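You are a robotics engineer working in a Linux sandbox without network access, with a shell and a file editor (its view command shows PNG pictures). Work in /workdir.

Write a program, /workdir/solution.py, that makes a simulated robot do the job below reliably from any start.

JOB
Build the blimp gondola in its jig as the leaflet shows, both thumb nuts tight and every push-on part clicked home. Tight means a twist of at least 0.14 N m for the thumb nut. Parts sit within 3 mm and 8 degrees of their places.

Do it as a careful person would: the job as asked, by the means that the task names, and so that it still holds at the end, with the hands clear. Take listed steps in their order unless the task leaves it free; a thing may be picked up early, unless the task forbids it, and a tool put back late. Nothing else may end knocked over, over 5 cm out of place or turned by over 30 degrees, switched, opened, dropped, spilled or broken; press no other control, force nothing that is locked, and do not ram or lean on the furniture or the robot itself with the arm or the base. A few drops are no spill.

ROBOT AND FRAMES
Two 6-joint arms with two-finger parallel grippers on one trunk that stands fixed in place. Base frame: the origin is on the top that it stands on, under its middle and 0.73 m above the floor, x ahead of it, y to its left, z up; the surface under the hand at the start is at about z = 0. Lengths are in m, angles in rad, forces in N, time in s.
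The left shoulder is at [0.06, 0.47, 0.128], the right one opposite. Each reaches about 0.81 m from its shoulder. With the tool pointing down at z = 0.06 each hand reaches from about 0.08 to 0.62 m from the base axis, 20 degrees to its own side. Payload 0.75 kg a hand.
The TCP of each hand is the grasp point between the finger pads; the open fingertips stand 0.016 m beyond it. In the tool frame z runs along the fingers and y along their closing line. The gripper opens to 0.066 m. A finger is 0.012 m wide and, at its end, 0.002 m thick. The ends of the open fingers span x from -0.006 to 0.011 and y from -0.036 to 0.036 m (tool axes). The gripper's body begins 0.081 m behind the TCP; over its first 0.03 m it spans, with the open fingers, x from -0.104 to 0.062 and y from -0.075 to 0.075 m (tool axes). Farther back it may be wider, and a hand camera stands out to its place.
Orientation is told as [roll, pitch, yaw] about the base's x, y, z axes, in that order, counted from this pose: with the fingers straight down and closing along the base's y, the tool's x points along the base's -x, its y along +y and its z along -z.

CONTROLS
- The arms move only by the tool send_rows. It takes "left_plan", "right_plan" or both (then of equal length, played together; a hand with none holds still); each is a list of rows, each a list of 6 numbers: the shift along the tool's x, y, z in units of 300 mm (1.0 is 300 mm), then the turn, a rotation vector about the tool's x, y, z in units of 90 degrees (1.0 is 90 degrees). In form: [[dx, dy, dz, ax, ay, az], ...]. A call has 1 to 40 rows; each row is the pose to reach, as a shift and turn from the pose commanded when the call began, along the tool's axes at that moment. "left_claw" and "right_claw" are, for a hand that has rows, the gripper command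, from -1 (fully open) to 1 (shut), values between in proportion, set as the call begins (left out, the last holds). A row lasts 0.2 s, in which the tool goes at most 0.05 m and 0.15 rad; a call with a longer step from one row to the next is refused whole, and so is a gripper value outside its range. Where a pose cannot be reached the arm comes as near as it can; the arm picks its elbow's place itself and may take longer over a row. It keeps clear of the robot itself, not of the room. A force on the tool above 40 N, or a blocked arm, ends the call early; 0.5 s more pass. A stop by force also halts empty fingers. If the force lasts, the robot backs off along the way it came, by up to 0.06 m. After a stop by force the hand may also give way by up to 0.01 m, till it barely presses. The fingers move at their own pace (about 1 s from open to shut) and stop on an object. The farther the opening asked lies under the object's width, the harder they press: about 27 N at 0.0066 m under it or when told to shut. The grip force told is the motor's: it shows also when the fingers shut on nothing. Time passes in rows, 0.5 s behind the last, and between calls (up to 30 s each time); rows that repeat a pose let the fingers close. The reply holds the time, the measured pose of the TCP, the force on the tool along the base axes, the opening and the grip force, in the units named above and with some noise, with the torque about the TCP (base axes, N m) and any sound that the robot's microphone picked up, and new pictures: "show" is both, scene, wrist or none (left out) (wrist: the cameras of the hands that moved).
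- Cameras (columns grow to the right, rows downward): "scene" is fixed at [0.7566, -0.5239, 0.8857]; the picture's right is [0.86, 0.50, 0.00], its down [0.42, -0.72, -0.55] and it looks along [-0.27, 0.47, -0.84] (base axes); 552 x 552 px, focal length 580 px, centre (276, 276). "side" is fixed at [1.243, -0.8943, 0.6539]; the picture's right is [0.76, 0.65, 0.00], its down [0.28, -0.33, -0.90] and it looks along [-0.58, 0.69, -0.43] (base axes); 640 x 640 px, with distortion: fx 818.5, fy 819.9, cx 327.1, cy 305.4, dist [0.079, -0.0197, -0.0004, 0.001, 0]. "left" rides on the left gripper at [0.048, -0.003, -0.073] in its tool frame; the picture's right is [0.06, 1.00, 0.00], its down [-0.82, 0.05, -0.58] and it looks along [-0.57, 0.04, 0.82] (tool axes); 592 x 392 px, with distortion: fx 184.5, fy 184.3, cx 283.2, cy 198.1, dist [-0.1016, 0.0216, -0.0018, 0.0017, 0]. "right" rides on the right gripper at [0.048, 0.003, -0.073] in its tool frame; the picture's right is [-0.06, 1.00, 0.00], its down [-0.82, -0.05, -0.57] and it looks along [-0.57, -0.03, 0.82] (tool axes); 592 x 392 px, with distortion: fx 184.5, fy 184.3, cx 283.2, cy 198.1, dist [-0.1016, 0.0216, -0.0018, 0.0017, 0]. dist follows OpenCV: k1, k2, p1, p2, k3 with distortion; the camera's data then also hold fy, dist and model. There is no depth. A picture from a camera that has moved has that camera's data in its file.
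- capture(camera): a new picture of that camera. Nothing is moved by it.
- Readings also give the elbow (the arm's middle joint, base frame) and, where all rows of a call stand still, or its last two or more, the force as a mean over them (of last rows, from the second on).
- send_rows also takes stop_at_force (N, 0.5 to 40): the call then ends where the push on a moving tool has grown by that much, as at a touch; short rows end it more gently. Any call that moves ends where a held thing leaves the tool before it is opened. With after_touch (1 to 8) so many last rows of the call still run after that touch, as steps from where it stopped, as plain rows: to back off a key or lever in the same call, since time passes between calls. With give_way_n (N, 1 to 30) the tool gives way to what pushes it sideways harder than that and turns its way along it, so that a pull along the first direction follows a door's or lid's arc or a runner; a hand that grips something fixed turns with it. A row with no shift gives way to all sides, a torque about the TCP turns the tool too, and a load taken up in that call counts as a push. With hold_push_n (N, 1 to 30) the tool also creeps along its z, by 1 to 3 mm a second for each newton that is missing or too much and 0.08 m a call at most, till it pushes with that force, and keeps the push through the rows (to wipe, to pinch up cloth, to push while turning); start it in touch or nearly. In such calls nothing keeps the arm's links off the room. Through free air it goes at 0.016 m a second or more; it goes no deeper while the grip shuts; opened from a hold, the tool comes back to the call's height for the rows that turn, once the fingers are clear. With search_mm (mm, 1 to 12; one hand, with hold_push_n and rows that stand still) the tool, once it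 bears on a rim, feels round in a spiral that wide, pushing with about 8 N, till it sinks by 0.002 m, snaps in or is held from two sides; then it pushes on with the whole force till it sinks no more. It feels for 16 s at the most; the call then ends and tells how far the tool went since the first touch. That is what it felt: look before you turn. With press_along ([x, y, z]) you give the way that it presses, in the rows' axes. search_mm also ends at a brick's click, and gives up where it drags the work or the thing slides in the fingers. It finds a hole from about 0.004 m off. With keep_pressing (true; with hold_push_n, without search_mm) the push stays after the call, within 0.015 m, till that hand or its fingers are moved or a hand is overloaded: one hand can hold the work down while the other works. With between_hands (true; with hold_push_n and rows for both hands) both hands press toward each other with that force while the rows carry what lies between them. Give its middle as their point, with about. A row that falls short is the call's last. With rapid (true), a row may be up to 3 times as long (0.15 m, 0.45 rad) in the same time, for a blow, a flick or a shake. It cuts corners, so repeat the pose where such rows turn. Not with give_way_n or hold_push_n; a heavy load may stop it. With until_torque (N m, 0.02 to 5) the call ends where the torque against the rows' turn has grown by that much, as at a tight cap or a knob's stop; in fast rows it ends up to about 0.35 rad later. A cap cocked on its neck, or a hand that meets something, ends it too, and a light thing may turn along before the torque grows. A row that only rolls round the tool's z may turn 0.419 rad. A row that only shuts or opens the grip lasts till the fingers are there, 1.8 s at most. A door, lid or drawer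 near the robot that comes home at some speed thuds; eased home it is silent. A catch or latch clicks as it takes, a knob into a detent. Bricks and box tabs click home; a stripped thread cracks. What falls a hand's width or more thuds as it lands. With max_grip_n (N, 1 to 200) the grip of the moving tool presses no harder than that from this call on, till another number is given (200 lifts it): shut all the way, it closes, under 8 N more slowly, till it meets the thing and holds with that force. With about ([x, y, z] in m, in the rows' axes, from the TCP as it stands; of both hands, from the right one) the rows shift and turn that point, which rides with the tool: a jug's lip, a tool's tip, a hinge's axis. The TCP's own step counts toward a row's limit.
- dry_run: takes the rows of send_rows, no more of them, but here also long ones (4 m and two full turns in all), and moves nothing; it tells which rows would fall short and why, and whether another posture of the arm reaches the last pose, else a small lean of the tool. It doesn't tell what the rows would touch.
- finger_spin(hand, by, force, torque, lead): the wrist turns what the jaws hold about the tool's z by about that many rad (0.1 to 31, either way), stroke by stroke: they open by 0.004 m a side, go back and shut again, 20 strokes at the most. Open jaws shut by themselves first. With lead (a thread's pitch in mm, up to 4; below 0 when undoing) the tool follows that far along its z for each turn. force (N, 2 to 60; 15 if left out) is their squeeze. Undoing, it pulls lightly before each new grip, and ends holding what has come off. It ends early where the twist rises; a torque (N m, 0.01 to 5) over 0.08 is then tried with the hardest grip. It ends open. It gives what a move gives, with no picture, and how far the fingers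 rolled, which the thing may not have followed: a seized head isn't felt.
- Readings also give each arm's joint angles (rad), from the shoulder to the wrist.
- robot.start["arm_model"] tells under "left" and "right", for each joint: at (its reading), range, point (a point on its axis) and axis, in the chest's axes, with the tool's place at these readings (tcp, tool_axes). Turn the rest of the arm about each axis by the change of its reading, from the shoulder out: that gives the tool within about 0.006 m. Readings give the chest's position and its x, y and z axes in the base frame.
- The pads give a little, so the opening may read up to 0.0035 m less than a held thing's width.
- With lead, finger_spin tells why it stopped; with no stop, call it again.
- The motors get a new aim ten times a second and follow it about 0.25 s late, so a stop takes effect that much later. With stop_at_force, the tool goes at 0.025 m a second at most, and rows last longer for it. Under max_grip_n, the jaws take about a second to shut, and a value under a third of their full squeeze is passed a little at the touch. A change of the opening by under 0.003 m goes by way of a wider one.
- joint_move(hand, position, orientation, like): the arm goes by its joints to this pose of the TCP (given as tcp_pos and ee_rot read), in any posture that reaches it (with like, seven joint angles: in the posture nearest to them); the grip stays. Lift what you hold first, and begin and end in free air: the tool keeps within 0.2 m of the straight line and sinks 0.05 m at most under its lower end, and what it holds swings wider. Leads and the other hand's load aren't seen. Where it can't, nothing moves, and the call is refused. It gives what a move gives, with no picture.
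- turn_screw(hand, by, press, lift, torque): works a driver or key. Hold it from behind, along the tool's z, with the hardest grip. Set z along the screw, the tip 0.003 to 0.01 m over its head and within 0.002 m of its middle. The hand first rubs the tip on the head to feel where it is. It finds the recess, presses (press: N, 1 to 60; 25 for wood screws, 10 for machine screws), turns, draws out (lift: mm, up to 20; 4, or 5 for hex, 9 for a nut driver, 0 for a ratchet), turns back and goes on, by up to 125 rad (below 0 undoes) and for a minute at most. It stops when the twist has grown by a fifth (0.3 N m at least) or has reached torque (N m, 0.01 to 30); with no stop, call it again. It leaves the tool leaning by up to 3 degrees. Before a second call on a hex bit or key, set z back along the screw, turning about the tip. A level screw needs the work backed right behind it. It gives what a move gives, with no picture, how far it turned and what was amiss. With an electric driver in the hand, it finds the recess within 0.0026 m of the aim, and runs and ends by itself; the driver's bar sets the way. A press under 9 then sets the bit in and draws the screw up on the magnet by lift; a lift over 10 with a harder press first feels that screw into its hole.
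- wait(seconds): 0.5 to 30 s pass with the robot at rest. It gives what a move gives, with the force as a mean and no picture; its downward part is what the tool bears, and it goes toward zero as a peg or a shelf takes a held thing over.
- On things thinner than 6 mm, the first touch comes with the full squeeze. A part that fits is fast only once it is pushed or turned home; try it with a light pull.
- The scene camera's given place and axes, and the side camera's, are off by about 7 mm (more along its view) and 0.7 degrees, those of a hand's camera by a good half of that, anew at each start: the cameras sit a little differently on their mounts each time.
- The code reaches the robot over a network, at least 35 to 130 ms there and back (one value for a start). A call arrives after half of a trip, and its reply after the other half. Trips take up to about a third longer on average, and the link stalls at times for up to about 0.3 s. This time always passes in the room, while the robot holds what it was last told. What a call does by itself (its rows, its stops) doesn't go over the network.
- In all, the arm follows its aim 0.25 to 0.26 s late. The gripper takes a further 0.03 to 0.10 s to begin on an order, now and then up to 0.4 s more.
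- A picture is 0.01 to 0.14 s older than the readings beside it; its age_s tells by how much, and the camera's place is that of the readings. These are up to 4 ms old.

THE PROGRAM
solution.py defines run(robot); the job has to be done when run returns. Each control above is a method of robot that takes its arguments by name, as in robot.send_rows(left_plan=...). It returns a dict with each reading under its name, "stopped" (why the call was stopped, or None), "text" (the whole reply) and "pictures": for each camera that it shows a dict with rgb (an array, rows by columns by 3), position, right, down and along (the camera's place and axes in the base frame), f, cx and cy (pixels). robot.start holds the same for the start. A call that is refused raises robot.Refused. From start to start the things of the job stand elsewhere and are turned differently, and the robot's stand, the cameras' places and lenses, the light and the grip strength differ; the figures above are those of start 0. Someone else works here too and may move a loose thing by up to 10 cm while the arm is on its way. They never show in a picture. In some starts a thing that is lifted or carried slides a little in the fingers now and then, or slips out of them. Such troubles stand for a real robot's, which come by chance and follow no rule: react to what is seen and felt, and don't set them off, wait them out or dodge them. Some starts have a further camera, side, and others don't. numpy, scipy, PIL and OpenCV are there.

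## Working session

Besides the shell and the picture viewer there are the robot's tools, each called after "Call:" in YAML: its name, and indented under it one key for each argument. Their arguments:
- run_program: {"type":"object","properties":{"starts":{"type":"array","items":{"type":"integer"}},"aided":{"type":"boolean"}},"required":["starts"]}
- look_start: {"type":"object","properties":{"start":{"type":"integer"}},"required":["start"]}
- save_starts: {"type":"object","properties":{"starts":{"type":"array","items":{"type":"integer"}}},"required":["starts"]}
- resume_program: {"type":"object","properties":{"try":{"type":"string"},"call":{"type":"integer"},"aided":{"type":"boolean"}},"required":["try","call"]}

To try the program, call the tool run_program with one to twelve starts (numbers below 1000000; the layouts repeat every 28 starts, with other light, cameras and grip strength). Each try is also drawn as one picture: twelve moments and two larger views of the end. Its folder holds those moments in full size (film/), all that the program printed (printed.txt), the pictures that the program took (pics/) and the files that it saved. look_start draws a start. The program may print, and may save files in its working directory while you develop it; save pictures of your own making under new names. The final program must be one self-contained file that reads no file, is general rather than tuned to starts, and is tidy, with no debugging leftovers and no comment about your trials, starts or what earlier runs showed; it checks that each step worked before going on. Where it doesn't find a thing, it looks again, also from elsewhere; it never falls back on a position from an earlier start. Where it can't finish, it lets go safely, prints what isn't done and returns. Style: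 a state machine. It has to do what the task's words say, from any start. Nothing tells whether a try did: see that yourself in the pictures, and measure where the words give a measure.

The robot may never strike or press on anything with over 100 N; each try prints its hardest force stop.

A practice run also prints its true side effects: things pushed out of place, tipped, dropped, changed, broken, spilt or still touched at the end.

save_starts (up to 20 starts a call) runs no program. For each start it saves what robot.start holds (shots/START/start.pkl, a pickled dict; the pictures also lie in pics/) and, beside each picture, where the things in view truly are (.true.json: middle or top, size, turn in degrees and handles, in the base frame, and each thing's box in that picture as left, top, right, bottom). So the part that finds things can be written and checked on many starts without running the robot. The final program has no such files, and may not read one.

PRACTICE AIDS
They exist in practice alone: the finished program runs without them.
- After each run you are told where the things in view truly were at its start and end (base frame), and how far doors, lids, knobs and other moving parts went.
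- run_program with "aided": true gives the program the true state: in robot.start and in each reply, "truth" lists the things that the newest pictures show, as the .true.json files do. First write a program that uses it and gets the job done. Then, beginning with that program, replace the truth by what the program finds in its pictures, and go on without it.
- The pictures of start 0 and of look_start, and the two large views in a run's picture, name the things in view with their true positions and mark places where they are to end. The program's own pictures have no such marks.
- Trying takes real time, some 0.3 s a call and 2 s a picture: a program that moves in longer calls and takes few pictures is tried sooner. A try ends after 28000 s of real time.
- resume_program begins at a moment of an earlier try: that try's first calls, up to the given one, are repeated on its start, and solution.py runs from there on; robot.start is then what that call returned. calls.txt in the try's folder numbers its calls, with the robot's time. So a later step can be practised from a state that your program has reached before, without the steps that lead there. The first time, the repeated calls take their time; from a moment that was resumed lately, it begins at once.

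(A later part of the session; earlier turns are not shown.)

```bash
cd /workdir/src; cat m_job.py
```

```text
LOOKOUTS = [(0.44, 0.22, 0.18, -0.9, 0.0), (0.50, 0.16, 0.14, -0.1, 0.3), (0.44, 0.12, 0.15, -1.7, 0.0),
            (0.38, 0.34, 0.15, -1.3, -0.25), (0.36, 0.40, 0.16, 0.0, -0.15), (0.54, 0.38, 0.14, 0.6, 0.15)]

# A part's place on its base and the depth to which it goes in or on, in mm.
Step = collections.namedtuple("Step", "name kind base place depth finish")
STEPS = [
    Step("hull", "hull", "jig", (0, 0, 8), 10, "lay"),
    Step("battery", "battery", "hull", (-24, 0, 20), 10, "lay"),
    Step("port slug", "slug", "hull", (66, 13, 16), 14, "lay"),
    Step("starboard slug", "slug", "hull", (66, -13, 16), 14, "lay"),
    Step("rear spacer", "spacer", "hull", (-66, 0, 30), 27, "lay"),
    Step("front spacer", "spacer", "hull", (18, 0, 30), 27, "lay"),
    Step("boom", "boom", "hull", (40, 0, 22), 8, "push"),
    Step("board", "board", "hull", (-24, 0, 46), 11, "lay"),
    Step("rear nut", "nut", "hull", (-66, 0, 48), 9, "screw"),
    Step("front nut", "nut", "hull", (18, 0, 48), 9, "screw"),
    Step("fin", "fin", "hull", (-99.4, 0, 24), 12, "push"),
    Step("camera", "camera", "hull", (94, 0, 18), 8, "push"),
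    Step("gyro", "gyro", "board", (-14, 0, 2), 8, "push"),
    Step("radio", "radio", "board", (14, 0, 2), 8, "push"),
    Step("green pod", "green pod", "boom", (0, -100, 12), 10, "push"),
    Step("red pod", "red pod", "boom", (0, 100, 12), 10, "push"),
    Step("starboard duct", "duct", "green pod", (0, 0, 14), 17, "lay"),
    Step("port duct", "duct", "red pod", (0, 0, 14), 17, "lay"),
    Step("black propeller", "black propeller", "green pod", (0, 0, 31.5), 9.5, "push"),
    Step("orange propeller", "orange propeller", "red pod", (0, 0, 31.5), 9.5, "push"),
]
PUSHES = {"lay": (5, 8), "push": (7, 11, 15, 19, 23, 27, 31)}
ASIDES = np.array([(0, 0), (0, 0), (0.8, 0), (-0.4, 0.7), (-0.4, -0.7)])
TIGHT, OVERTIGHT = 0.14, 0.3
MOST_SETBACKS = 10
IN_HAND = np.diag([0.012, 0.025, 0.012, 0.001, 0.0003, 0.001]) ** 2
SLID = np.diag([0.02, 0.08, 0.02, 0.003, 0.0003, 0.003]) ** 2
IN_JIG = np.diag([0.001, 0.001, 0.005, 0.0005, 0.0005, 0.0001]) ** 2
JOGGED = np.diag([0.02, 0.02, 0.015, 0.002, 0.002, 0.002]) ** 2


class Job:
    """The state machine: each state is a method that returns the next one."""

    def __init__(self, robot):
        self.robot, self.world = robot, World(robot.start)
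        self.arms = {hand: Arm(robot, self.world, hand) for hand in HANDS}
        self.mat, self.clutter = np.zeros(MAP_SIZE, bool), np.zeros(MAP_SIZE, np.int16)
        self.steps, self.fitted, self.accessible, self.shunned, self.clues = list(STEPS), {}, set(), [], []
        self.thing = self.move = self.arm = None
        self.attempts = self.setbacks = 0

    # What is known of the table

    def kit(self):
        parted = any(thing.kind == "stand" for thing in self.world.things)
        return ["jig"] + [step.kind for step in STEPS if step.kind != "fin"] + (["stand", "fin"] if parted else ["fin in stand"])

    def loose(self, kind):
        return [thing for thing in self.world.things if thing.kind == kind and thing not in self.fitted.values()]

    def gondola(self):
        return [thing for name, thing in self.fitted.items() if name != "jig"]

    def goal(self, index=0):
        """The place of the part for one of the steps ahead."""
        places = {name: thing.pose for name, thing in self.fitted.items()}
        for step in self.steps[:index + 1]:
            places[step.name] = places[step.base] @ frame(None, np.array(step.place) * MM)
        return places[self.steps[index].name]

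    def space(self, without=None, ahead=0):
        """The table without one thing, and with the parts of so many steps ahead in their places."""
        bodies = [(thing.shape, thing.pose) for thing in self.world.things if thing.hand is None and thing is not without]
        bodies += [(SHAPES[step.kind], self.goal(index)) for index, step in enumerate(self.steps[:ahead])]
        return Space(bodies, self.world.leaflet, self.clutter, max([0] + [self.world.where(thing)[1, 3] for thing in self.world.things]))

    def register(self):
        """Books newly found things."""
        for thing in list(self.world.things):
            if thing.kind == "fin in stand":
                thing.kind, thing.shape = "stand", SHAPES["stand"]
                self.world.put_on(Thing("fin"), raised(thing.pose, 0.018), flat_doubt(0.001, 0.02), thing)
            if thing.kind == "jig":
                self.fitted["jig"] = thing

    def look(self, reply):
        """Takes in the working hand's picture and tells how well it shows the part."""
        thing, hand = self.thing, self.arm.hand
        astray = flat_doubt(0.004, 0.15 * (period(thing.kind) > 0)) + JOGGED * (thing.pose[2, 3] > 0.004)
        suspects = [([thing], SLID if thing.hand else astray), (self.gondola(), JOGGED)]
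        return self.world.observe(hand, View(reply["pictures"][hand]), suspects).get(thing, 0.0)

    def shoot(self, space, hand, joints):
        """Takes a picture with a hand's camera from these joint angles."""
        self.take_turn(hand)
        reply = self.arm.travel(space, joints, FULL_OPENING, show="wrist")
        self.world.observe(hand, View(reply["pictures"][hand]))
        return Shot(hand, reply["pictures"][hand], reply)

    def shoot_scene(self):
        self.take_turn(None)
        return Shot("scene", self.robot.capture(camera="scene")["pictures"]["scene"], self.world.reading)

    def feel_free(self):
        """After a touch, the part may sit otherwise in the fingers and the gondola otherwise in the jig."""
        self.world.loosen([self.thing], IN_HAND)
        self.world.loosen(self.gondola(), IN_JIG)

    def take_turn(self, hand):
        """Parks every arm but this one."""
        for arm in self.arms.values():
            if arm.hand != hand and np.abs(arm.joints() - PARKED).max() > 0.1:
                self.arm = arm
                arm.travel(self.space(), PARKED)
        self.arm = self.arms.get(hand, self.arm)

    def target(self):
        """Where the held part is to go, turned as the plan has it."""
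        if not self.move.final:
            return self.move.target
        goal, spacing = self.goal(), period(self.thing.kind)
        yaw = yaw_of(inverse(goal) @ self.move.target)
        return goal @ flat(0, 0, np.round(yaw / spacing) * spacing if spacing else yaw)

    def over_target(self, height, aside=(0, 0)):
        """The tool's pose when the part is so many mm above and beside its target."""
        return shifted(self.target(), np.r_[aside, height] * MM) @ inverse(self.thing.pose)

    def offset(self):
        """How far the part is from its target, in mm along the base axes."""
        return (self.world.where(self.thing) - self.target())[:3, 3] / MM

    # The states

    def survey(self):
        """Looks the whole table over, which also shows the errors of arms and cameras."""
        world, view = self.world, View(self.robot.start["pictures"]["scene"])
        world.leaflet = find_leaflet(view, view.told)[1]
        shots = [self.shoot_scene()]
        view = View(shots[0].picture)
        for _, kind, pose in discover(view, view.told, missing(world, self.kit()), world.bodies("scene")):
            world.spot(Thing(kind), pose, "scene", view)
        world.observe("scene", view)
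        space = self.space()
        for (hand, side), (x, y, z, heading, lean) in itertools.product(zip(HANDS, (1, -1)), LOOKOUTS):
            goal = solve(hand, aimed((x, side * y, z), side * heading, lean))
            if space.room_for(hand, goal[None], forward(hand, goal)[None], *hand_points(FULL_OPENING))[0] == 3:
                shots.append(self.shoot(space, hand, goal))
        world.leaflet = find_leaflet(view, world.camera("scene", view))[1]
        take_stock(world, shots, self.kit(), list(world.things))
        self.mat, self.clutter = chart(world, shots)
        self.register()
        trace("missing", missing(world, self.kit()))
        return self.search if missing(world, self.kit()) else self.choose

    def search(self):
        """Looks for what is missing: where it was last, where something lies unexplained, then anywhere."""
        world, space = self.world, self.space()
        unexplained = RANDOM.permutation(np.argwhere(self.clutter[110:1230, 220:760]))[:2, ::-1] * MM + MAP_ORIGIN + [0.22, 0.11]
        anywhere = RANDOM.permutation(list(itertools.product((0.36, 0.62), (-0.32, -0.05, 0.2, 0.45)))) + RANDOM.normal(0, 0.02, (8, 2))
        for count, spot in enumerate([*self.clues, *unexplained, *anywhere]):
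            lookouts = [plan_lookout(world, space, spot, turn) for turn in RANDOM.normal([-0.8, 0, 0.8], 0.15)]
            shots = [self.shoot(space, hand, joints) for hand, joints in lookouts if joints is not None]
            known = len(world.things)
            take_stock(world, shots + ([self.shoot_scene()] if count == 1 else []), self.kit(), least=0.5)
            for thing in world.things[known:]:
                cv2.circle(self.clutter, map_cells(thing.pose[:3, 3]).tolist(), round(thing.shape.radius / MM) + 15, 0, -1)
            self.register()
            trace("searched", spot, len(shots), missing(world, self.kit()))
            if not missing(world, self.kit()):
                break
        else:
            self.setbacks += 3
        self.clues = []
        return self.choose

    def choose(self):
        """Plans the next move: the part for the next step, unless another must first be got out of the way."""
        if not self.steps or self.setbacks > MOST_SETBACKS:
            return self.finish
        step = self.steps[0]
        if "jig" not in self.fitted:
            raise Setback("the jig wasn't found")
        if step.name in self.fitted:
            return self.screw
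        plans, parts = self.plans_to_make_way(), self.loose(step.kind)
        started = [thing for thing in parts if np.linalg.norm((thing.pose - self.goal())[:3, 3]) < 0.02]
        for thing in [] if plans else started or parts:
            space = self.space(thing)
            plans.append((*plan_move(self.world, space, space, thing, self.goal(), self.mat, self.shunned), thing))
        cost, move, thing = min(plans, key=lambda plan: plan[0], default=(np.inf, None, None))
        if np.isinf(cost):
            raise Setback(f"no {step.kind} was found within reach")
        trace("=== plan", step.name, thing.kind, round(cost, 1), move.hand, move.grasp.hold[:4], round(np.degrees(move.grasp.lean)), move.source[:2, 3] * 1e3, move.target[:2, 3] * 1e3, move.final)
        self.thing, self.move, self.attempts, thing.pose = thing, move, 0, move.source
        return self.approach

    def plans_to_make_way(self):
        """Plans that move a part from where the growing gondola would shut it in."""
        jig, plans = self.fitted["jig"], []
        for kind, index in {step.kind: index for index, step in enumerate(self.steps)}.items():
            for thing in self.loose(kind) if index else ():
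                if thing not in self.accessible and jig.shape.gap((inverse(jig.pose) @ thing.pose)[:3, 3]) < 0.12:
                    now, later, grasps = self.space(thing), self.space(thing, index), grasps_of(kind)
                    own = np.tile([grasp.cost for grasp in grasps], len(HANDS))
                    costs = [(Options(self.world, space, kind, grasps, [thing.pose]).costs + own).min() for space in (now, later)]
                    if costs[1] > costs[0] + 2.4:
                        plans.append((*plan_move(self.world, now, later, thing, self.goal(index), self.mat, self.shunned), thing))
                    elif np.isfinite(costs[1]):
                        self.accessible.add(thing)
        return [plan for plan in plans if np.isfinite(plan[0])]

    def approach(self):
        """Brings the open hand over the part and makes sure that it is there."""
        thing, grasp = self.thing, self.move.grasp
        self.take_turn(self.move.hand)
        self.world.loosen([thing], flat_doubt(0.001, 0.02 * (period(thing.kind) > 0)))
        hover = self.world.joints_for(self.arm.hand, raised(thing.pose @ grasp.tool, HOVER))
        seen = self.look(self.arm.travel(self.space(), hover, grasp.opening, show="wrist"))
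        if seen > 0.1:
            close = np.clip(thing.shape.high[2] - grasp.hold.z * MM + 0.003, 0.008, 0.025)
            seen = self.look(self.arm.glide(raised(thing.pose @ grasp.tool, close), show="wrist"))
        if seen <= 0.1:
            raise Setback(f"the {thing.kind} isn't where it was")
        return self.grip

    def grip(self):
        """Takes hold of the part and lifts it."""
        arm, thing, grasp = self.arm, self.thing, self.move.grasp
        tool = thing.pose @ grasp.tool
        arm.glide(raised(tool, 0.003))
        for _ in range(3):
            if arm.miss(tool)[1] > 0.008:
                raise Setback(f"the fingers didn't come down beside the {thing.kind}")
            arm.glide(tool)
            trace("grip miss", np.array(arm.miss(tool)) * 1e3)
            if max(arm.miss(tool)) < 0.0013:
                break
        slip = twist_between(np.eye(4), inverse(tool) @ arm.tool()) * [0, 1, 0, 1, 0, 1]
        arm.set_fingers(0.0)
        if not arm.holds(grasp.width):
            raise Setback(f"the fingers closed to {arm.width():.4f} m on the {thing.kind}")
        self.world.put(thing, inverse(grasp.tool @ nudged(np.eye(4), slip)), IN_HAND, arm.hand)
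        before = thing.pose  # dev
        self.look(arm.glide(raised(arm.tool(), HOVER), show="wrist"))
        trace("in hand change", twist_between(before, thing.pose) * [57, 57, 57, 1e3, 1e3, 1e3])
        return self.carry

    def carry(self):
        """Brings the part over its target."""
        depth = self.steps[0].depth if self.move.final else 0
        hover = self.world.joints_for(self.arm.hand, self.over_target(depth + 22))
        reply = self.arm.travel(self.space(), hover, show="wrist")
        if not self.arm.holds(self.move.grasp.width):
            raise Setback(f"the {self.thing.kind} has left the fingers")
        self.world.loosen([self.thing], IN_HAND / 4)
        self.look(reply)
        trace("hover", self.offset())
        return self.insert if self.move.final else self.set_down

    def set_down(self):
        """Puts the part down for a new grasp."""
        arm, thing = self.arm, self.thing
        arm.glide(self.over_target(4))
        arm.glide(self.over_target(-2), free=False)
        arm.relax()
        trace("on mat", self.offset())
        pose = self.world.where(thing)
        arm.set_fingers(self.move.grasp.opening)
        self.world.put(thing, flat(*pose[:2, 3], yaw_of(pose), self.target()[2, 3]), flat_doubt(0.002, 0.03 * (period(thing.kind) > 0)))
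        self.look(arm.glide(raised(arm.tool(), HOVER + 0.005), show="wrist"))
        return self.choose

    def insert(self):
        """Lines the part up over its place and gets it started there."""
        arm, step = self.arm, self.steps[0]
        if self.attempts == len(ASIDES):
            raise Setback(f"the {step.name} didn't go in")
        aside, self.attempts, arm.heard = ASIDES[self.attempts], self.attempts + 1, ""
        self.look(arm.glide(self.over_target(step.depth + 6), show="wrist"))
        trace("near", self.offset())
        for _ in range(3):
            arm.glide(self.over_target(step.depth + 2.5, aside))
            trace("nearer", self.offset())
            if np.linalg.norm(self.offset()[:2] - aside) < 0.8:
                break
        arm.glide(self.over_target(step.depth - 4.5, aside), step=0.003, free=False)
        trace("entering", self.offset())
        for coax in (arm.press, arm.search):
            if self.offset()[2] > step.depth - 2.5:
                coax(6)
                trace(coax.__name__, self.offset())
                if not arm.anchored:
                    self.feel_free()
                    self.look(arm.relax(show="wrist"))
                    trace("seen", self.offset())
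        if self.offset()[2] > step.depth - 2.5:
            return self.insert
        return self.release if step.finish == "screw" else self.seat

    def seat(self):
        """Pushes the part home, and no harder than it takes."""
        arm, step = self.arm, self.steps[0]
        arm.glide(self.over_target(-1), step=0.004, free=False)
        trace("down", self.offset())
        for force in PUSHES[step.finish]:
            if "snap" not in arm.heard and (step.finish == "push" or force == 5 or self.offset()[2] > 1.5):
                arm.press(force)
                trace("pressed", force, self.offset())
        self.feel_free()
        self.look(arm.relax(show="wrist"))
        trace("seen", self.offset())
        home = "snap" in arm.heard if step.finish == "push" else self.offset()[2] < 2.5
        return self.release if home else self.insert

    def release(self):
        """Lets go of the part in the gondola and makes sure that it stays there."""
        arm, step, thing = self.arm, self.steps[0], self.thing
        height = self.offset()[2] * (step.finish == "screw")
        arm.relax()
        arm.set_fingers(self.move.grasp.release)
        doubt = np.diag([0.004, 0.004, 0.01 * (period(thing.kind) > 0), 0.0005, 0.0005, 0.0007]) ** 2
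        self.world.put_on(thing, raised(self.target(), height * MM), doubt, self.fitted[step.base])
        seen = self.look(arm.glide(raised(arm.tool(), HOVER + 0.005), show="wrist"))
        trace("released", self.offset(), seen)
        if step.finish != "push" and np.linalg.norm(self.offset() - height * UP) > 2.8:
            raise Setback(f"the {step.name} didn't stay in its place")
        self.fitted[step.name] = thing
        return self.screw if step.finish == "screw" else self.next_step

    def screw(self):
        """Runs the nut down stroke by stroke, turning the hand about the stud, till it is tight."""
        nut, twists = self.thing, []
        cost, hand, grasp, yaws = plan_strokes(self.world, self.space(nut), self.goal())
        trace("=== strokes", round(cost, 1), hand, grasp.hold.z, round(np.degrees(grasp.lean)), np.degrees(yaws[[0, -1]]))
        if np.isinf(cost):
            raise Setback("no hand can turn the nut")
        self.take_turn(hand)
        arm, tight = self.arm, 0

        def height():
            return (nut.pose - self.goal())[2, 3]

        def stroke(lower=0.0):
            return [raised(self.goal(), height() - lower) @ flat(0, 0, yaw) @ grasp.tool for yaw in yaws]

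        arm.travel(self.space(), self.world.joints_for(hand, raised(stroke()[0], 0.025)), grasp.opening)
        while tight < 2:
            if len(twists) * np.ptp(yaws) > 12 * 2 * np.pi:
                raise Setback("the nut doesn't get tight")
            self.world.loosen([nut], np.diag([0, 0, 0, 0, 0, 0.0007]) ** 2)
            if len(twists) % 2 == 0:
                self.world.loosen(self.gondola(), IN_JIG)
                self.look(arm.glide(stroke()[0], show="wrist"))
            arm.set_fingers(0.0)
            if not arm.holds(grasp.width):
                raise Setback(f"the fingers closed to {arm.width():.4f} m on the nut")
            reply = arm.sweep(stroke(0.001), rapid=True, until_torque=OVERTIGHT)
            lever = (arm.tool() - self.goal())[:3, 3]
            twists.append((reply[hand + "_torque"] + np.cross(lever, reply[hand + "_wrist_force"]))[2])
            resisted = reply["stopped"] or twists[-1] - min(np.median(twists[:5]), 0.06) >= TIGHT
            tight = tight + 1 if resisted and height() < 0.002 else 0
            turned = (yaw_of(stroke()[0]) - yaw_of(arm.tool()) + 0.5) % (2 * np.pi) - 0.5
            trace("stroke", len(twists), "height", round(height() * 1e3, 2), "turned", round(np.degrees(turned)), "twist", round(twists[-1], 2), tight)
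            if reply["stopped"]:
                arm.anchor()
            arm.set_fingers(grasp.opening)
            arm.sweep(stroke()[max(round(turned / (yaws[0] - yaws[1])), 0)::-1], rapid=True)
        self.look(arm.glide(raised(arm.tool(), HOVER), show="wrist"))
        trace("screwed", height() * 1e3)
        return self.next_step

    def next_step(self):
        self.steps.pop(0)
        self.shunned, self.setbacks, self.thing, self.move = [], 0, None, None
        return self.choose

    def recover(self):
        """Gets the hand clear. A part that it still holds goes back to where it lay; one that has gone is looked for."""
        arm, thing, move, world = self.arm, self.thing, self.move, self.world
        if thing is not None and thing.hand and arm.holds(move.grasp.width):
            arm.glide(raised(arm.tool(), 0.03))
            self.shunned.append(move)
            self.move = move._replace(target=move.source, final=False)
            return self.carry
        lost = thing is not None and thing.hand is not None
        if lost:
            self.clues = [arm.tool()[:2, 3], move.source[:2, 3]]
            world.forget(thing)
        if arm.tool()[2, 3] < 0.14:
            arm.set_fingers(move.grasp.opening if move else FULL_OPENING)
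            reply = arm.glide(raised(arm.tool(), 0.03), show="wrist")
            if thing in world.things and self.look(reply) < 0.2:
                self.clues = [thing.pose[:2, 3]] * 2
                for gone in [thing] + self.loose("stand") * (thing.kind == "fin"):
                    world.forget(gone)
            elif thing in world.things:
                self.shunned.append(move)
        if thing not in world.things:
            self.fitted = {name: other for name, other in self.fitted.items() if other is not thing}
            self.thing = self.move = None
        if not self.mat.any():
            return self.survey
        return self.search if missing(world, self.kit()) else self.choose

    def let_go(self):
        """Opens the hand as low as it gets, when nothing else has helped."""
        with contextlib.suppress(Setback):
            if self.arm.load():
                self.arm.glide(raised(self.arm.tool(), -self.world.where(self.thing)[2, 3]), free=False, stop_at_force=12)
        self.arm.set_fingers(FULL_OPENING)
        self.arm.glide(raised(self.arm.tool(), HOVER))
        return self.finish

    def finish(self):
        self.take_turn(None)

    def advance(self, state):
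        """Runs one state and returns the next."""
        try:
            return state()
        except (Setback, self.robot.Refused) as setback:
            print(f"Setback: {setback}.")
            trace("SETBACK", setback)
            self.setbacks += 1
            if state in (self.let_go, self.finish):
                return None
            return self.recover if self.setbacks <= MOST_SETBACKS + 2 else self.let_go


def run(robot):
    job = Job(robot)
    state = job.survey
    while state is not None:
        state = job.advance(state)
    print("Not done: " + ", ".join(step.name for step in job.steps) if job.steps else "The gondola is built.")
```

```bash
cd /workdir/src; cat _head.py a_geometry.py b_solids.py c_shapes.py
```

```text
"""Builds the blimp gondola in its jig."""

import collections
import contextlib
import copy
import itertools

import cv2
import numpy as np
from scipy.optimize import linear_sum_assignment
from scipy.spatial import ConvexHull
from scipy.spatial.transform import Rotation
MM = 0.001
UP = np.array([0.0, 0.0, 1.0])
TOOL_DOWN = np.diag([-1.0, 1.0, -1.0])


def unit(v):
    v = np.asarray(v, float)
    return v / np.maximum(np.linalg.norm(v, axis=-1, keepdims=True), 1e-12)


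def wrap(angle):
    return (angle + np.pi) % (2 * np.pi) - np.pi


def turn(vector):
    """Rotation matrix of a rotation vector."""
    return cv2.Rodrigues(np.asarray(vector, float))[0]


def turn_of(matrix):
    """Rotation vector of a rotation matrix."""
    return Rotation.from_matrix(matrix[:3, :3]).as_rotvec()


def rot_x(a):
    c, s = np.cos(a), np.sin(a)
    return np.array([[1, 0, 0], [0, c, -s], [0, s, c]])


def rot_y(a):
    c, s = np.cos(a), np.sin(a)
    return np.array([[c, 0, s], [0, 1, 0], [-s, 0, c]])


def rot_z(a):
    c, s = np.cos(a), np.sin(a)
    return np.array([[c, -s, 0], [s, c, 0], [0, 0, 1]])


def frame(rotation=None, position=(0, 0, 0)):
    pose = np.eye(4)
    if rotation is not None:
        pose[:3, :3] = rotation
    pose[:3, 3] = position
    return pose


def flat(x, y, yaw=0.0, z=0.0):
    """Pose of something that stands upright."""
    return frame(rot_z(yaw), (x, y, z))


def inverse(pose):
    return frame(pose[:3, :3].T, -pose[:3, :3].T @ pose[:3, 3])


def apply(pose, points):
    return np.asarray(points, float) @ pose[:3, :3].T + pose[:3, 3]


def shifted(pose, shift):
    return frame(pose[:3, :3], pose[:3, 3] + shift)


def raised(pose, height):
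    return shifted(pose, UP * height)


def nudged(pose, twist):
    """The pose turned about its own origin and shifted; twist is (turn, shift) in base axes."""
    return frame(turn(twist[:3]) @ pose[:3, :3], pose[:3, 3] + twist[3:])


def twist_between(a, b):
    return np.r_[turn_of(b[:3, :3] @ a[:3, :3].T), b[:3, 3] - a[:3, 3]]


def yaw_of(pose):
    return np.arctan2(pose[1, 0], pose[0, 0])


def tilt_of(pose):
    return np.arccos(np.clip(pose[2, 2], -1, 1))
class Solid:
    """A convex body of one colour, given by its corners in mm, less any convex cuts."""

    def __init__(self, corners, colour=None, cuts=()):
        corners = np.asarray(corners, float) * MM
        hull = ConvexHull(corners)
        _, first, face = np.unique(np.round(hull.equations * [1e3, 1e3, 1e3, 1e5]) + 0.0, axis=0,
                                   return_index=True, return_inverse=True)
        face = face.ravel()
        self.normals, self.offsets = hull.equations[first, :3], hull.equations[first, 3]
        self.corners = corners[hull.vertices]
        self.colour, self.cuts = colour, list(cuts)
        self.centre = (corners.min(0) + corners.max(0)) / 2
        self.radius = np.linalg.norm(corners - self.centre, axis=1).max()
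        rows = []
        for i, others in enumerate(hull.neighbors):
            for k, j in enumerate(others):
                if j > i and face[i] != face[j]:
                    a, b = corners[np.delete(hull.simplices[i], k)]
                    count = max(1, round(np.linalg.norm(b - a) / 0.002))
                    for share in (np.arange(count) + 0.5) / count:
                        rows.append(np.r_[a + (b - a) * share, unit(b - a),
                                          self.normals[face[i]], self.normals[face[j]]])
        self.edges = np.array(rows)

    def span(self, origin, rays, shrink):
        """Where each ray enters and leaves the uncut body, and through which faces."""
        slope = rays @ self.normals.T
        slope[np.abs(slope) < 1e-9] = 1e-9
        reach = -(self.normals @ origin + self.offsets + shrink) / slope
        near, far = np.where(slope < 0, reach, -np.inf), np.where(slope > 0, reach, np.inf)
        i, j, rows = near.argmax(1), far.argmin(1), np.arange(len(rays))
        return near[rows, i], far[rows, j], i, j

    def hit(self, origin, rays):
        """Distance and surface normal at which each ray meets the body."""
        near, far, face, _ = self.span(origin, rays, 3e-5)
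        normal = self.normals[face]
        for cut in self.cuts:
            start, end, _, face = cut.span(origin, rays, -3e-5)
            inside = (start <= near) & (near < end)
            near = np.where(inside, end, near)
            normal[inside] = -cut.normals[face[inside]]
        return np.where((near < far) & (near > 0), near, np.inf), normal


def box(xs, ys, zs, colour=None, cuts=()):
    return Solid(list(itertools.product(xs, ys, zs)), colour, cuts)


def lathe(profile, colour=None, at=(0, 0), cuts=()):
    """A round body about a vertical axis from (radius, height) pairs."""
    sides = 24 if max(r for r, _ in profile) < 15 else 48
    angles = np.arange(sides) * 2 * np.pi / sides
    grow = 2 / (1 + np.cos(np.pi / sides))
    return Solid([(at[0] + r * grow * np.cos(a), at[1] + r * grow * np.sin(a), z)
                  for r, z in profile for a in angles], colour, cuts)


def rod(radius, zs, colour=None, at=(0, 0), cuts=()):
    return lathe([(radius, z) for z in zs], colour, at, cuts)


class Shape:
    """Solids that make up one thing, with points along all their edges."""

    def __init__(self, *solids):
        self.solids = solids
        bodies = [(body, body is not solid) for solid in solids for body in [solid] + solid.cuts]
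        edges = np.vstack([body.edges for body, _ in bodies])
        self.points, self.tangents, self.side_a, self.side_b = np.hsplit(edges, 4)
        self.hollow = np.concatenate([np.full(len(body.edges), cut) for body, cut in bodies])
        self.outward = unit(self.side_a + self.side_b) * ~self.hollow[:, None]
        self.sharp = (self.side_a * self.side_b).sum(1) < 0.8
        corners = np.vstack([solid.corners for solid in solids])
        self.low, self.high = corners.min(0), corners.max(0)
        self.centre = (self.low + self.high) / 2
        self.radius = np.linalg.norm(corners - self.centre, axis=1).max()

    def gap(self, points):
        """How far points lie beside the thing, seen from above."""
        return np.min([np.linalg.norm(np.maximum(np.maximum(solid.corners.min(0) - points, points - solid.corners.max(0)), 0)[..., :2], axis=-1)
                       for solid in self.solids], 0)

    def outline(self, eye):
        """Indices of the edge points that may show as an edge from this place."""
        sight = eye - self.points
        a, b = (self.side_a * sight).sum(1) > 0, (self.side_b * sight).sum(1) > 0
        return np.flatnonzero(np.where(self.hollow, self.sharp, (a != b) | (self.sharp & a)))
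COLOURS = {
    "mat": (85, 120, 92), "unknown": (90, 90, 90), "paper": (135, 135, 138), "wood": (175, 145, 108),
    "white": (205, 205, 212), "black": (48, 48, 56), "steel": (135, 135, 138), "orange": (225, 115, 40),
    "yellow": (225, 200, 45), "brass": (120, 100, 30), "purple": (95, 55, 165), "board": (28, 105, 62),
    "green": (32, 130, 72), "red": (170, 42, 42), "pink": (215, 95, 170), "blue": (35, 90, 190),
    "grey": (115, 120, 140),
}
SIDES = (-1, 1)


def pod(colour):
    return Shape(rod(12, (0, 14), colour), rod(9, (14, 31), colour), rod(7.5, (31, 31.5), "steel"),
                 rod(2, (31.5, 41), "steel"))


def propeller(colour):
    rim = [(6 * np.sin(a), 14.5 + 9 * np.cos(a), skin) for a in np.arange(16) * np.pi / 8 for skin in (-0.5, 0.5)]
    blade = rim @ rot_y(0.35).T + [0, 0, 5]
    return Shape(lathe([(7, 0), (7, 15), (6.3, 18), (4.4, 20.5), (1.5, 22)], colour),
                 *[Solid(blade * [s, s, 1], colour) for s in SIDES])


def fin(root):
    return Solid([(x, y, root + z) for x, z in ((-15, 0), (15, 0), (-33, 52), (-14, 52)) for y in (-3, 3)], "red")


def finger(side):
    """A finger in the tool's axes, with its tip's inner face at y = 0."""
    def slab(*levels):
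        return Solid([(x, side * y, z) for z, xs, ys in levels for x in xs for y in ys], "unknown")

    return Shape(slab((16.5, (-3, 7.7), (-0.3, 2)), (-28, (-19, 21), (3.5, 22))),
                 slab((-24, (-18, 22), (3.3, 19)), (-32, (-24, 29), (4, 25)), (-44, (-29, 30), (5, 28)),
                      (-66, (-21, 24), (7, 28))))


STAND = box((-28, 28), (-25, 25), (0, 18), "wood")
SHAPES = {
    "jig": Shape(
        box((-120, 120), (-50, 50), (0, 8), "wood"), box((24, 56), (-115, 115), (0, 8), "wood"),
        Solid([(x, y, z) for x, y in ((104, -22), (104, 22), (118, 0)) for z in (8, 8.2)], "orange"),
        *[box((29, 51), (s * 89, s * 111), (8, 30), "wood") for s in SIDES],
        *[box(xs, (s * 29, s * 37), (8, 18), "wood") for s in SIDES for xs in ((-89, -59), (59, 89))],
        *[box(xs, (s * 20, s * 29), (8, 18), "wood") for s in SIDES for xs in ((-89, -81), (81, 89))],
        *[rod(4, (8, 9.5), "steel", (e * 108, s * 40)) for s in SIDES for e in SIDES]),
    "hull": Shape(
        box((-80, 80), (-28, 28), (0, 30), "white", [
            box((-55.5, 7.5), (-17.5, 17.5), (20, 30)), box((33.6, 46.4), (-28, 28), (22, 30)),
            *[rod(7.3, (16, 30), at=(66, s * 13)) for s in SIDES]]),
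        box((-116, -80), (-12, 12), (0, 24), "white", [box((-111.8, -87), (-3.5, 3.5), (10, 24))]),
        box((80, 106), (-15, 15), (0, 18), "orange"), box((90, 98), (-4, 4), (18, 26), "black"),
        *[rod(2.5, (30, 57), "steel", (x, 0)) for x in (-66, 18)]),
    "battery": Shape(box((-30.4, 30.4), (-16.4, 16.4), (0, 20), "purple"), box((-13.5, 13.5), (-14, 14), (20, 20.1), "white")),
    "slug": Shape(lathe([(6, 0), (7, 1), (7, 29), (6, 30)], "brass")),
    "spacer": Shape(rod(7, (0, 16), "black", cuts=[rod(3.2, (0, 16))])),
    "nut": Shape(rod(11, (0, 12), "yellow", cuts=[rod(3, (0, 12))])),
    "board": Shape(
        box((-54, 54), (-25, 25), (0, 2), "board", [rod(3.5, (0, 2), at=(s * 42, 0)) for s in SIDES]),
        *[box((-26, 26), (s * 20, s * 25), (2, 9), "black") for s in SIDES],
        box((12, 16), (-8, 8), (2, 10), "blue"), box((-16, -12), (-8, 8), (2, 10), "pink"),
        box((-52, -44), (14, 23), (2, 5), "white"), box((44, 52), (-23, -14), (2, 5), "steel"),
        *[box((e * x, e * (x + 2.5)), (s * 16, s * 20), (2, 2.6), "black")
          for x in (30.75, 35.75) for s in SIDES for e in SIDES]),
    "boom": Shape(
        box((-6, 6), (-88, 88), (0, 12), "black"),
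        *[box((-9, 9), (s * 29, s * 34), (0, 14), "black") for s in SIDES],
        box((-12, 12), (88, 112), (0, 12), "red"), box((-12, 12), (-112, -88), (0, 12), "green"),
        *[rod(4, (12, 22), "steel", (0, s * 100)) for s in SIDES]),
    "duct": Shape(rod(29, (0, 27), "white", cuts=[rod(27, (0, 27))]),
                  rod(13, (0, 8), "white", cuts=[rod(9.4, (0, 8))])),
    "red pod": pod("red"), "green pod": pod("green"),
    "orange propeller": propeller("orange"), "black propeller": propeller("black"),
    "gyro": Shape(box((-7.9, 7.9), (-12.9, 12.9), (0.1, 21.9), "pink")),
    "radio": Shape(box((-7.9, 7.9), (-12.9, 12.9), (0.1, 21.9), "blue")),
    "camera": Shape(box((-9.9, 9.9), (-11.9, 11.9), (0.1, 25.9), "grey"),
                    Solid([(x, 7 * np.cos(a), 17 + 7 * np.sin(a)) for x in (10, 16)
                           for a in np.arange(24) * np.pi / 12], "black")),
    "fin": Shape(fin(0)), "stand": Shape(STAND), "fin in stand": Shape(STAND, fin(18)),
    "leaflet": Shape(Solid([(x - back, y, z) for x, z in ((0, 0), (-132, 272)) for y in (-212, 212) for back in (0, 3)], "paper")),
}
FINGERS = [finger(side) for side in SIDES]
```

```bash
cd /workdir/src; cat d_vision.py e_kinematics.py
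```

```text
def tint(rgb):
    """Brightness and two colour ratios on a log scale, so that differences don't depend on the light."""
    r, g, b = np.moveaxis(np.log(np.asarray(rgb, np.float32) + 12), -1, 0)
    return np.stack([(r + g + b) * (0.55 / 3), r - g, b - g], -1)


PALETTE = list(COLOURS)
TINTS = tint([COLOURS[name] for name in PALETTE])


class View:
    """One picture with its lens."""

    def __init__(self, picture):
        self.rgb = np.asarray(picture["rgb"], np.float32)
        self.size = np.array(self.rgb.shape[1::-1])
        self.focal = np.array([picture["f"], picture.get("fy", picture["f"])], float)
        self.middle = np.array([picture["cx"], picture["cy"]], float) - 0.5
        self.dist = np.array(picture.get("dist", np.zeros(5)), float)
        u, _, vt = np.linalg.svd(np.array([picture["right"], picture["down"], picture["along"]], float).T)
        self.told = frame(u @ vt, picture["position"])
        self.softened, self.off_mat = {}, None

    def project(self, camera, points):
        local = (points - camera[:3, 3]) @ camera[:3, :3]
        depth = np.maximum(local[..., 2], 1e-4)
        x, y = local[..., 0] / depth, local[..., 1] / depth
        k1, k2, p1, p2, k3 = self.dist
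        r2 = np.minimum(x * x + y * y, 9.0 if self.focal[0] < 300 else 1.0)
        gain = 1 + r2 * (k1 + r2 * (k2 + r2 * k3))
        return np.stack([x * gain + 2 * p1 * x * y + p2 * (r2 + 2 * x * x),
                         y * gain + 2 * p2 * x * y + p1 * (r2 + 2 * y * y)], -1) * self.focal + self.middle

    def slopes(self, camera, points):
        """Pixels, and pixels per metre along each base axis."""
        pixels = self.project(camera, points[:, None] + np.vstack([np.zeros(3), np.eye(3) * 1e-5]))
        return pixels[:, 0], (pixels[:, 1:] - pixels[:, :1]) / 1e-5

    def rays(self, camera, pixels):
        lens = np.array([[self.focal[0], 0, self.middle[0]], [0, self.focal[1], self.middle[1]], [0, 0, 1]])
        plain = cv2.undistortPointsIter(np.asarray(pixels, float).reshape(-1, 1, 2), lens, self.dist,
                                        None, None, (3, 40, 1e-6)).reshape(-1, 2)
        return unit(np.c_[plain, np.ones(len(plain))] @ camera[:3, :3].T)

    def inside(self, pixels, margin=0):
        return ((pixels >= margin) & (pixels <= self.size - 1 - margin)).all(-1)

    def tints(self, blur):
        if blur not in self.softened:
            self.softened[blur] = tint(cv2.GaussianBlur(self.rgb, (0, 0), blur))
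        return self.softened[blur]


def sample(image, pixels):
    """Values of an image at a two-dimensional array of pixel places."""
    return cv2.remap(image, pixels.astype(np.float32), None, cv2.INTER_LINEAR, borderMode=cv2.BORDER_REPLICATE)


def cast(bodies, eye, rays):
    """Distance, normal, colour and body of what each ray meets first; the table is body -1."""
    depth = np.where(rays[:, 2] < -1e-3, -eye[2] / np.minimum(rays[:, 2], -1e-3), 9.0)
    normal = np.tile(UP, (len(rays), 1))
    colour, owner = np.zeros(len(rays), int), np.full(len(rays), -1)

    def toward(centre, radius, directions):
        along = directions @ centre
        return np.flatnonzero((centre @ centre - along * along < radius * radius) & (along > -radius))

    for index, (shape, pose) in enumerate(bodies):
        near = toward(apply(pose, shape.centre) - eye, shape.radius, rays)
        if not len(near):
            continue
        origin, local = (eye - pose[:3, 3]) @ pose[:3, :3], rays[near] @ pose[:3, :3]
        for solid in shape.solids:
            some = toward(solid.centre - origin, solid.radius, local)
            if len(some):
                reach, facing = solid.hit(origin, local[some])
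                first = reach < depth[near[some]]
                rows = near[some[first]]
                depth[rows], normal[rows] = reach[first], facing[first] @ pose[:3, :3].T
                colour[rows], owner[rows] = PALETTE.index(solid.colour), index
    return depth, normal, colour, owner


class Edges:
    """Points on the edges that some of the bodies should show in a view, with the contrast to expect."""

    def __init__(self, view, camera, bodies, wanted, spacing=4.0, gap=1.2):
        eye = camera[:3, 3]
        rows = [np.zeros((0, 14))]
        for index in wanted:
            shape, pose = bodies[index]
            some = shape.outline((eye - pose[:3, 3]) @ pose[:3, :3])
            rows.append(np.c_[np.full(len(some), index), some, shape.points[some], apply(pose, shape.points[some]),
                              shape.tangents[some] @ pose[:3, :3].T, shape.outward[some] @ pose[:3, :3].T])
        rows = np.vstack(rows)
        rows = rows[view.inside(view.project(camera, rows[:, 5:8]), 5)]
        pixels, slopes = view.slopes(camera, rows[:, 5:8])
        along = unit(np.einsum("nij,ni->nj", slopes, rows[:, 8:11]))
        across = np.c_[-along[:, 1], along[:, 0]]
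        sight = rows[:, 5:8] - eye
        aside = unit(np.cross(rows[:, 8:11], sight))
        aside *= (gap / (np.einsum("nij,ni,nj->n", slopes, aside, across) + 1e-9))[:, None]
        cell = np.c_[np.floor(pixels / spacing), np.floor(np.arctan2(*along.T) % np.pi / 0.8), rows[:, 0],
                     np.floor(np.linalg.norm(sight, axis=1) / 0.02)]
        keep = np.unique(cell @ [1, 1e3, 1e6, 1e7, 1e9], return_index=True)[1]
        depth = cast(bodies, eye, unit(sight[keep]))[0]
        keep = keep[depth > np.linalg.norm(sight[keep], axis=1) - 0.0007]
        both = cast(bodies, eye, unit(np.vstack([sight[keep] - aside[keep], sight[keep] + aside[keep]])))
        depth, normal, colour, owner = (values.reshape(2, len(keep), *values.shape[1:]) for values in both)
        step = np.abs(np.einsum("ni,ni->n", normal[0], unit(sight[keep] + aside[keep]) * depth[1][:, None]
                                - unit(sight[keep] - aside[keep]) * depth[0][:, None]))
        real = (colour[0] != colour[1]) | ((normal[0] * normal[1]).sum(1) < 0.85) | (step > 0.002)
        real &= (owner == rows[keep, 0]).any(0) & (colour != PALETTE.index("unknown")).all(0)
        keep = keep[real]
        self.body, self.number = rows[keep, 0].astype(int), rows[keep, 1].astype(int)
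        self.local, self.pixels, self.across = rows[keep, 2:5], pixels[keep], across[keep]
        self.swell = (unit(aside[keep]) * rows[keep, 11:]).sum(1)
        self.colours = colour[:, real].T
        self.contrast = TINTS[self.colours[:, 1]] - TINTS[self.colours[:, 0]]
        self.clear = np.where((self.colours == PALETTE.index("steel")).any(1), np.linalg.norm(self.contrast[:, 1:], axis=1) > 0.7,
                              np.linalg.norm(self.contrast, axis=1) > 0.2)

    def __len__(self):
        return len(self.body)

    def places(self, poses):
        """The points in the base frame, given the pose of each body."""
        poses = np.asarray(poses)[self.body]
        return np.einsum("nij,nj->ni", poses[:, :3, :3], self.local) + poses[:, :3, 3]


def likeness(change, contrast):
    """1 where a change of tint is the expected one, 0 where there is none, below 0 where it is reversed."""
    return 2 * (change * contrast).sum(-1) / ((change ** 2).sum(-1) + (contrast ** 2).sum(-1) + 1e-6)


def agreement(view, edges, pixels, blur, rows):
    """How well the picture shows the expected contrast at each of several sets of pixel places."""
    image, reach = view.tints(blur), edges.across[rows] * (0.8 + blur)
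    return likeness(sample(image, pixels + reach) - sample(image, pixels - reach), edges.contrast[rows])


def find_edges(view, edges, pixels, reach, rows=slice(None)):
    """Offset across each edge at which the picture shows it, and how surely (0 to 1)."""
    steps = np.arange(-reach - 2, reach + 2.01, 0.5)
    across = edges.across[rows, None]
    line, along = pixels[:, None] + steps[:, None] * across, across[..., ::-1] * [1, -1]
    profile = sum(sample(view.rgb, line + k * along) for k in (-1.0, 0.0, 1.0)) / 3
    tints = tint(profile)
    change = tints[:, 8:] - tints[:, :-8]
    size = (change ** 2).sum(-1)
    quality = np.where(edges.clear[rows, None], np.maximum(likeness(change, edges.contrast[rows, None]), 0),
                       0.5 * size / (size + 0.01))
    rise = unit(profile[:, 8:] - profile[:, :-8])
    rate = profile[:, 3:] - profile[:, :-3]
    rate = (rate[:, 1:] + rate[:, :-1]) / 2
    before, at, after = (np.einsum("nsc,nsc->ns", rate[:, k:k + rise.shape[1]], rise) for k in (1, 2, 3))
    offsets = steps[4:-4] + 0.25 * np.clip((before - after) / np.minimum(before - 2 * at + after, -1e-9), -1, 1)
    crisp = np.linalg.norm(profile[:, 6:-2] - profile[:, 2:-6], axis=-1)
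    quality = quality * ((at >= before) & (at > after)) * crisp ** 2 / (crisp ** 2 + 64)
    best = (quality * np.exp(-0.7 * (offsets / reach) ** 2)).argmax(1)
    each = np.arange(len(best))
    return offsets[each, best], quality[each, best]
HANDS = ("left", "right")
SHOULDERS = {"left": np.array([0.06, 0.47, 0.128]), "right": np.array([0.06, -0.47, 0.128])}
UPPER_ARM = np.array([0.0595, 0.0, 0.3])
FOREARM, HAND_LENGTH = 0.3, 0.1998
ELBOW_BEND = np.arctan2(UPPER_ARM[0], UPPER_ARM[2])
JOINT_LOW = np.array([-2.2, -1.7, 0.42, -2.2, 0.25, -2.95])
JOINT_HIGH = np.array([2.2, 1.195, 2.75, 2.2, 2.1, 2.95])


def joints_in(reply, hand):
    """The six joint angles, counted the same way for both arms."""
    sign = -1 if hand == "left" else 1
    return np.delete(reply[hand + "_joint angles"], 2) * [sign, 1, 1, sign, 1, sign]


def tool_in(reply, hand):
    return frame(Rotation.from_euler("xyz", reply[hand + "_ee_rot"]).as_matrix() @ TOOL_DOWN, reply[hand + "_tcp_pos"])


def links(hand, joints):
    """Elbow, wrist and tool pose at these joint angles."""
    upper = rot_z(joints[0]) @ rot_y(joints[1])
    lower = upper @ rot_y(joints[2])
    tool = lower @ rot_z(joints[3]) @ rot_y(joints[4]) @ rot_z(joints[5])
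    elbow = SHOULDERS[hand] + upper @ UPPER_ARM
    wrist = elbow + lower[:, 2] * FOREARM
    return elbow, wrist, frame(tool, wrist + tool[:, 2] * HAND_LENGTH)


def forward(hand, joints):
    return links(hand, joints)[2]


def solve(hand, poses):
    """Joint angles for one or many tool poses; beyond reach, those of the stretched arm."""
    x, y, z = np.moveaxis(poses[..., :3, 3] - poses[..., :3, 2] * HAND_LENGTH - SHOULDERS[hand], -1, 0)
    upper, far = np.linalg.norm(UPPER_ARM), x * x + y * y + z * z
    bend = np.arccos(np.clip((far - upper ** 2 - FOREARM ** 2) / (2 * upper * FOREARM), -1, 1))
    swing = np.arctan2(y, x)
    rise = np.arctan2(np.hypot(x, y), z) - np.arctan2(FOREARM * np.sin(bend), upper + FOREARM * np.cos(bend))
    c, s, cp, sp = np.cos(swing), np.sin(swing), np.cos(rise + bend), np.sin(rise + bend)
    lower = np.stack([np.stack(row, -1) for row in ((c * cp, s * cp, -sp), (-s, c, 0 * c), (c * sp, s * sp, cp))], -2)
    m = lower @ poses[..., :3, :3]
    return np.stack([swing, rise - ELBOW_BEND, bend + ELBOW_BEND, np.arctan2(m[..., 1, 2], m[..., 0, 2]),
                     np.arccos(np.clip(m[..., 2, 2], -1, 1)), np.arctan2(m[..., 2, 1], -m[..., 2, 0])], -1)


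def within_limits(joints):
    return ((joints > JOINT_LOW) & (joints < JOINT_HIGH)).all(-1)


def aimed(position, heading, lean):
    """Tool pose whose fingers lean from straight down toward the heading, which the camera then faces too."""
    return frame(rot_z(heading) @ rot_y(-lean) @ TOOL_DOWN, position)


def rows_between(hand, start, end, step=0.045, swing=0.135):
    """Joint angles from start to end, close enough together to be played as rows."""
    count = 1
    while True:
        joints = np.linspace(start, end, count + 1)
        poses = [forward(hand, q) for q in joints]
        sizes = np.linalg.norm([twist_between(a, b).reshape(2, 3) for a, b in zip(poses, poses[1:])], axis=2)
        excess = (sizes.max(0) / [swing, step]).max()
        if excess <= 1:
            return list(joints[1:])
        count = max(count + 1, int(count * excess))
```

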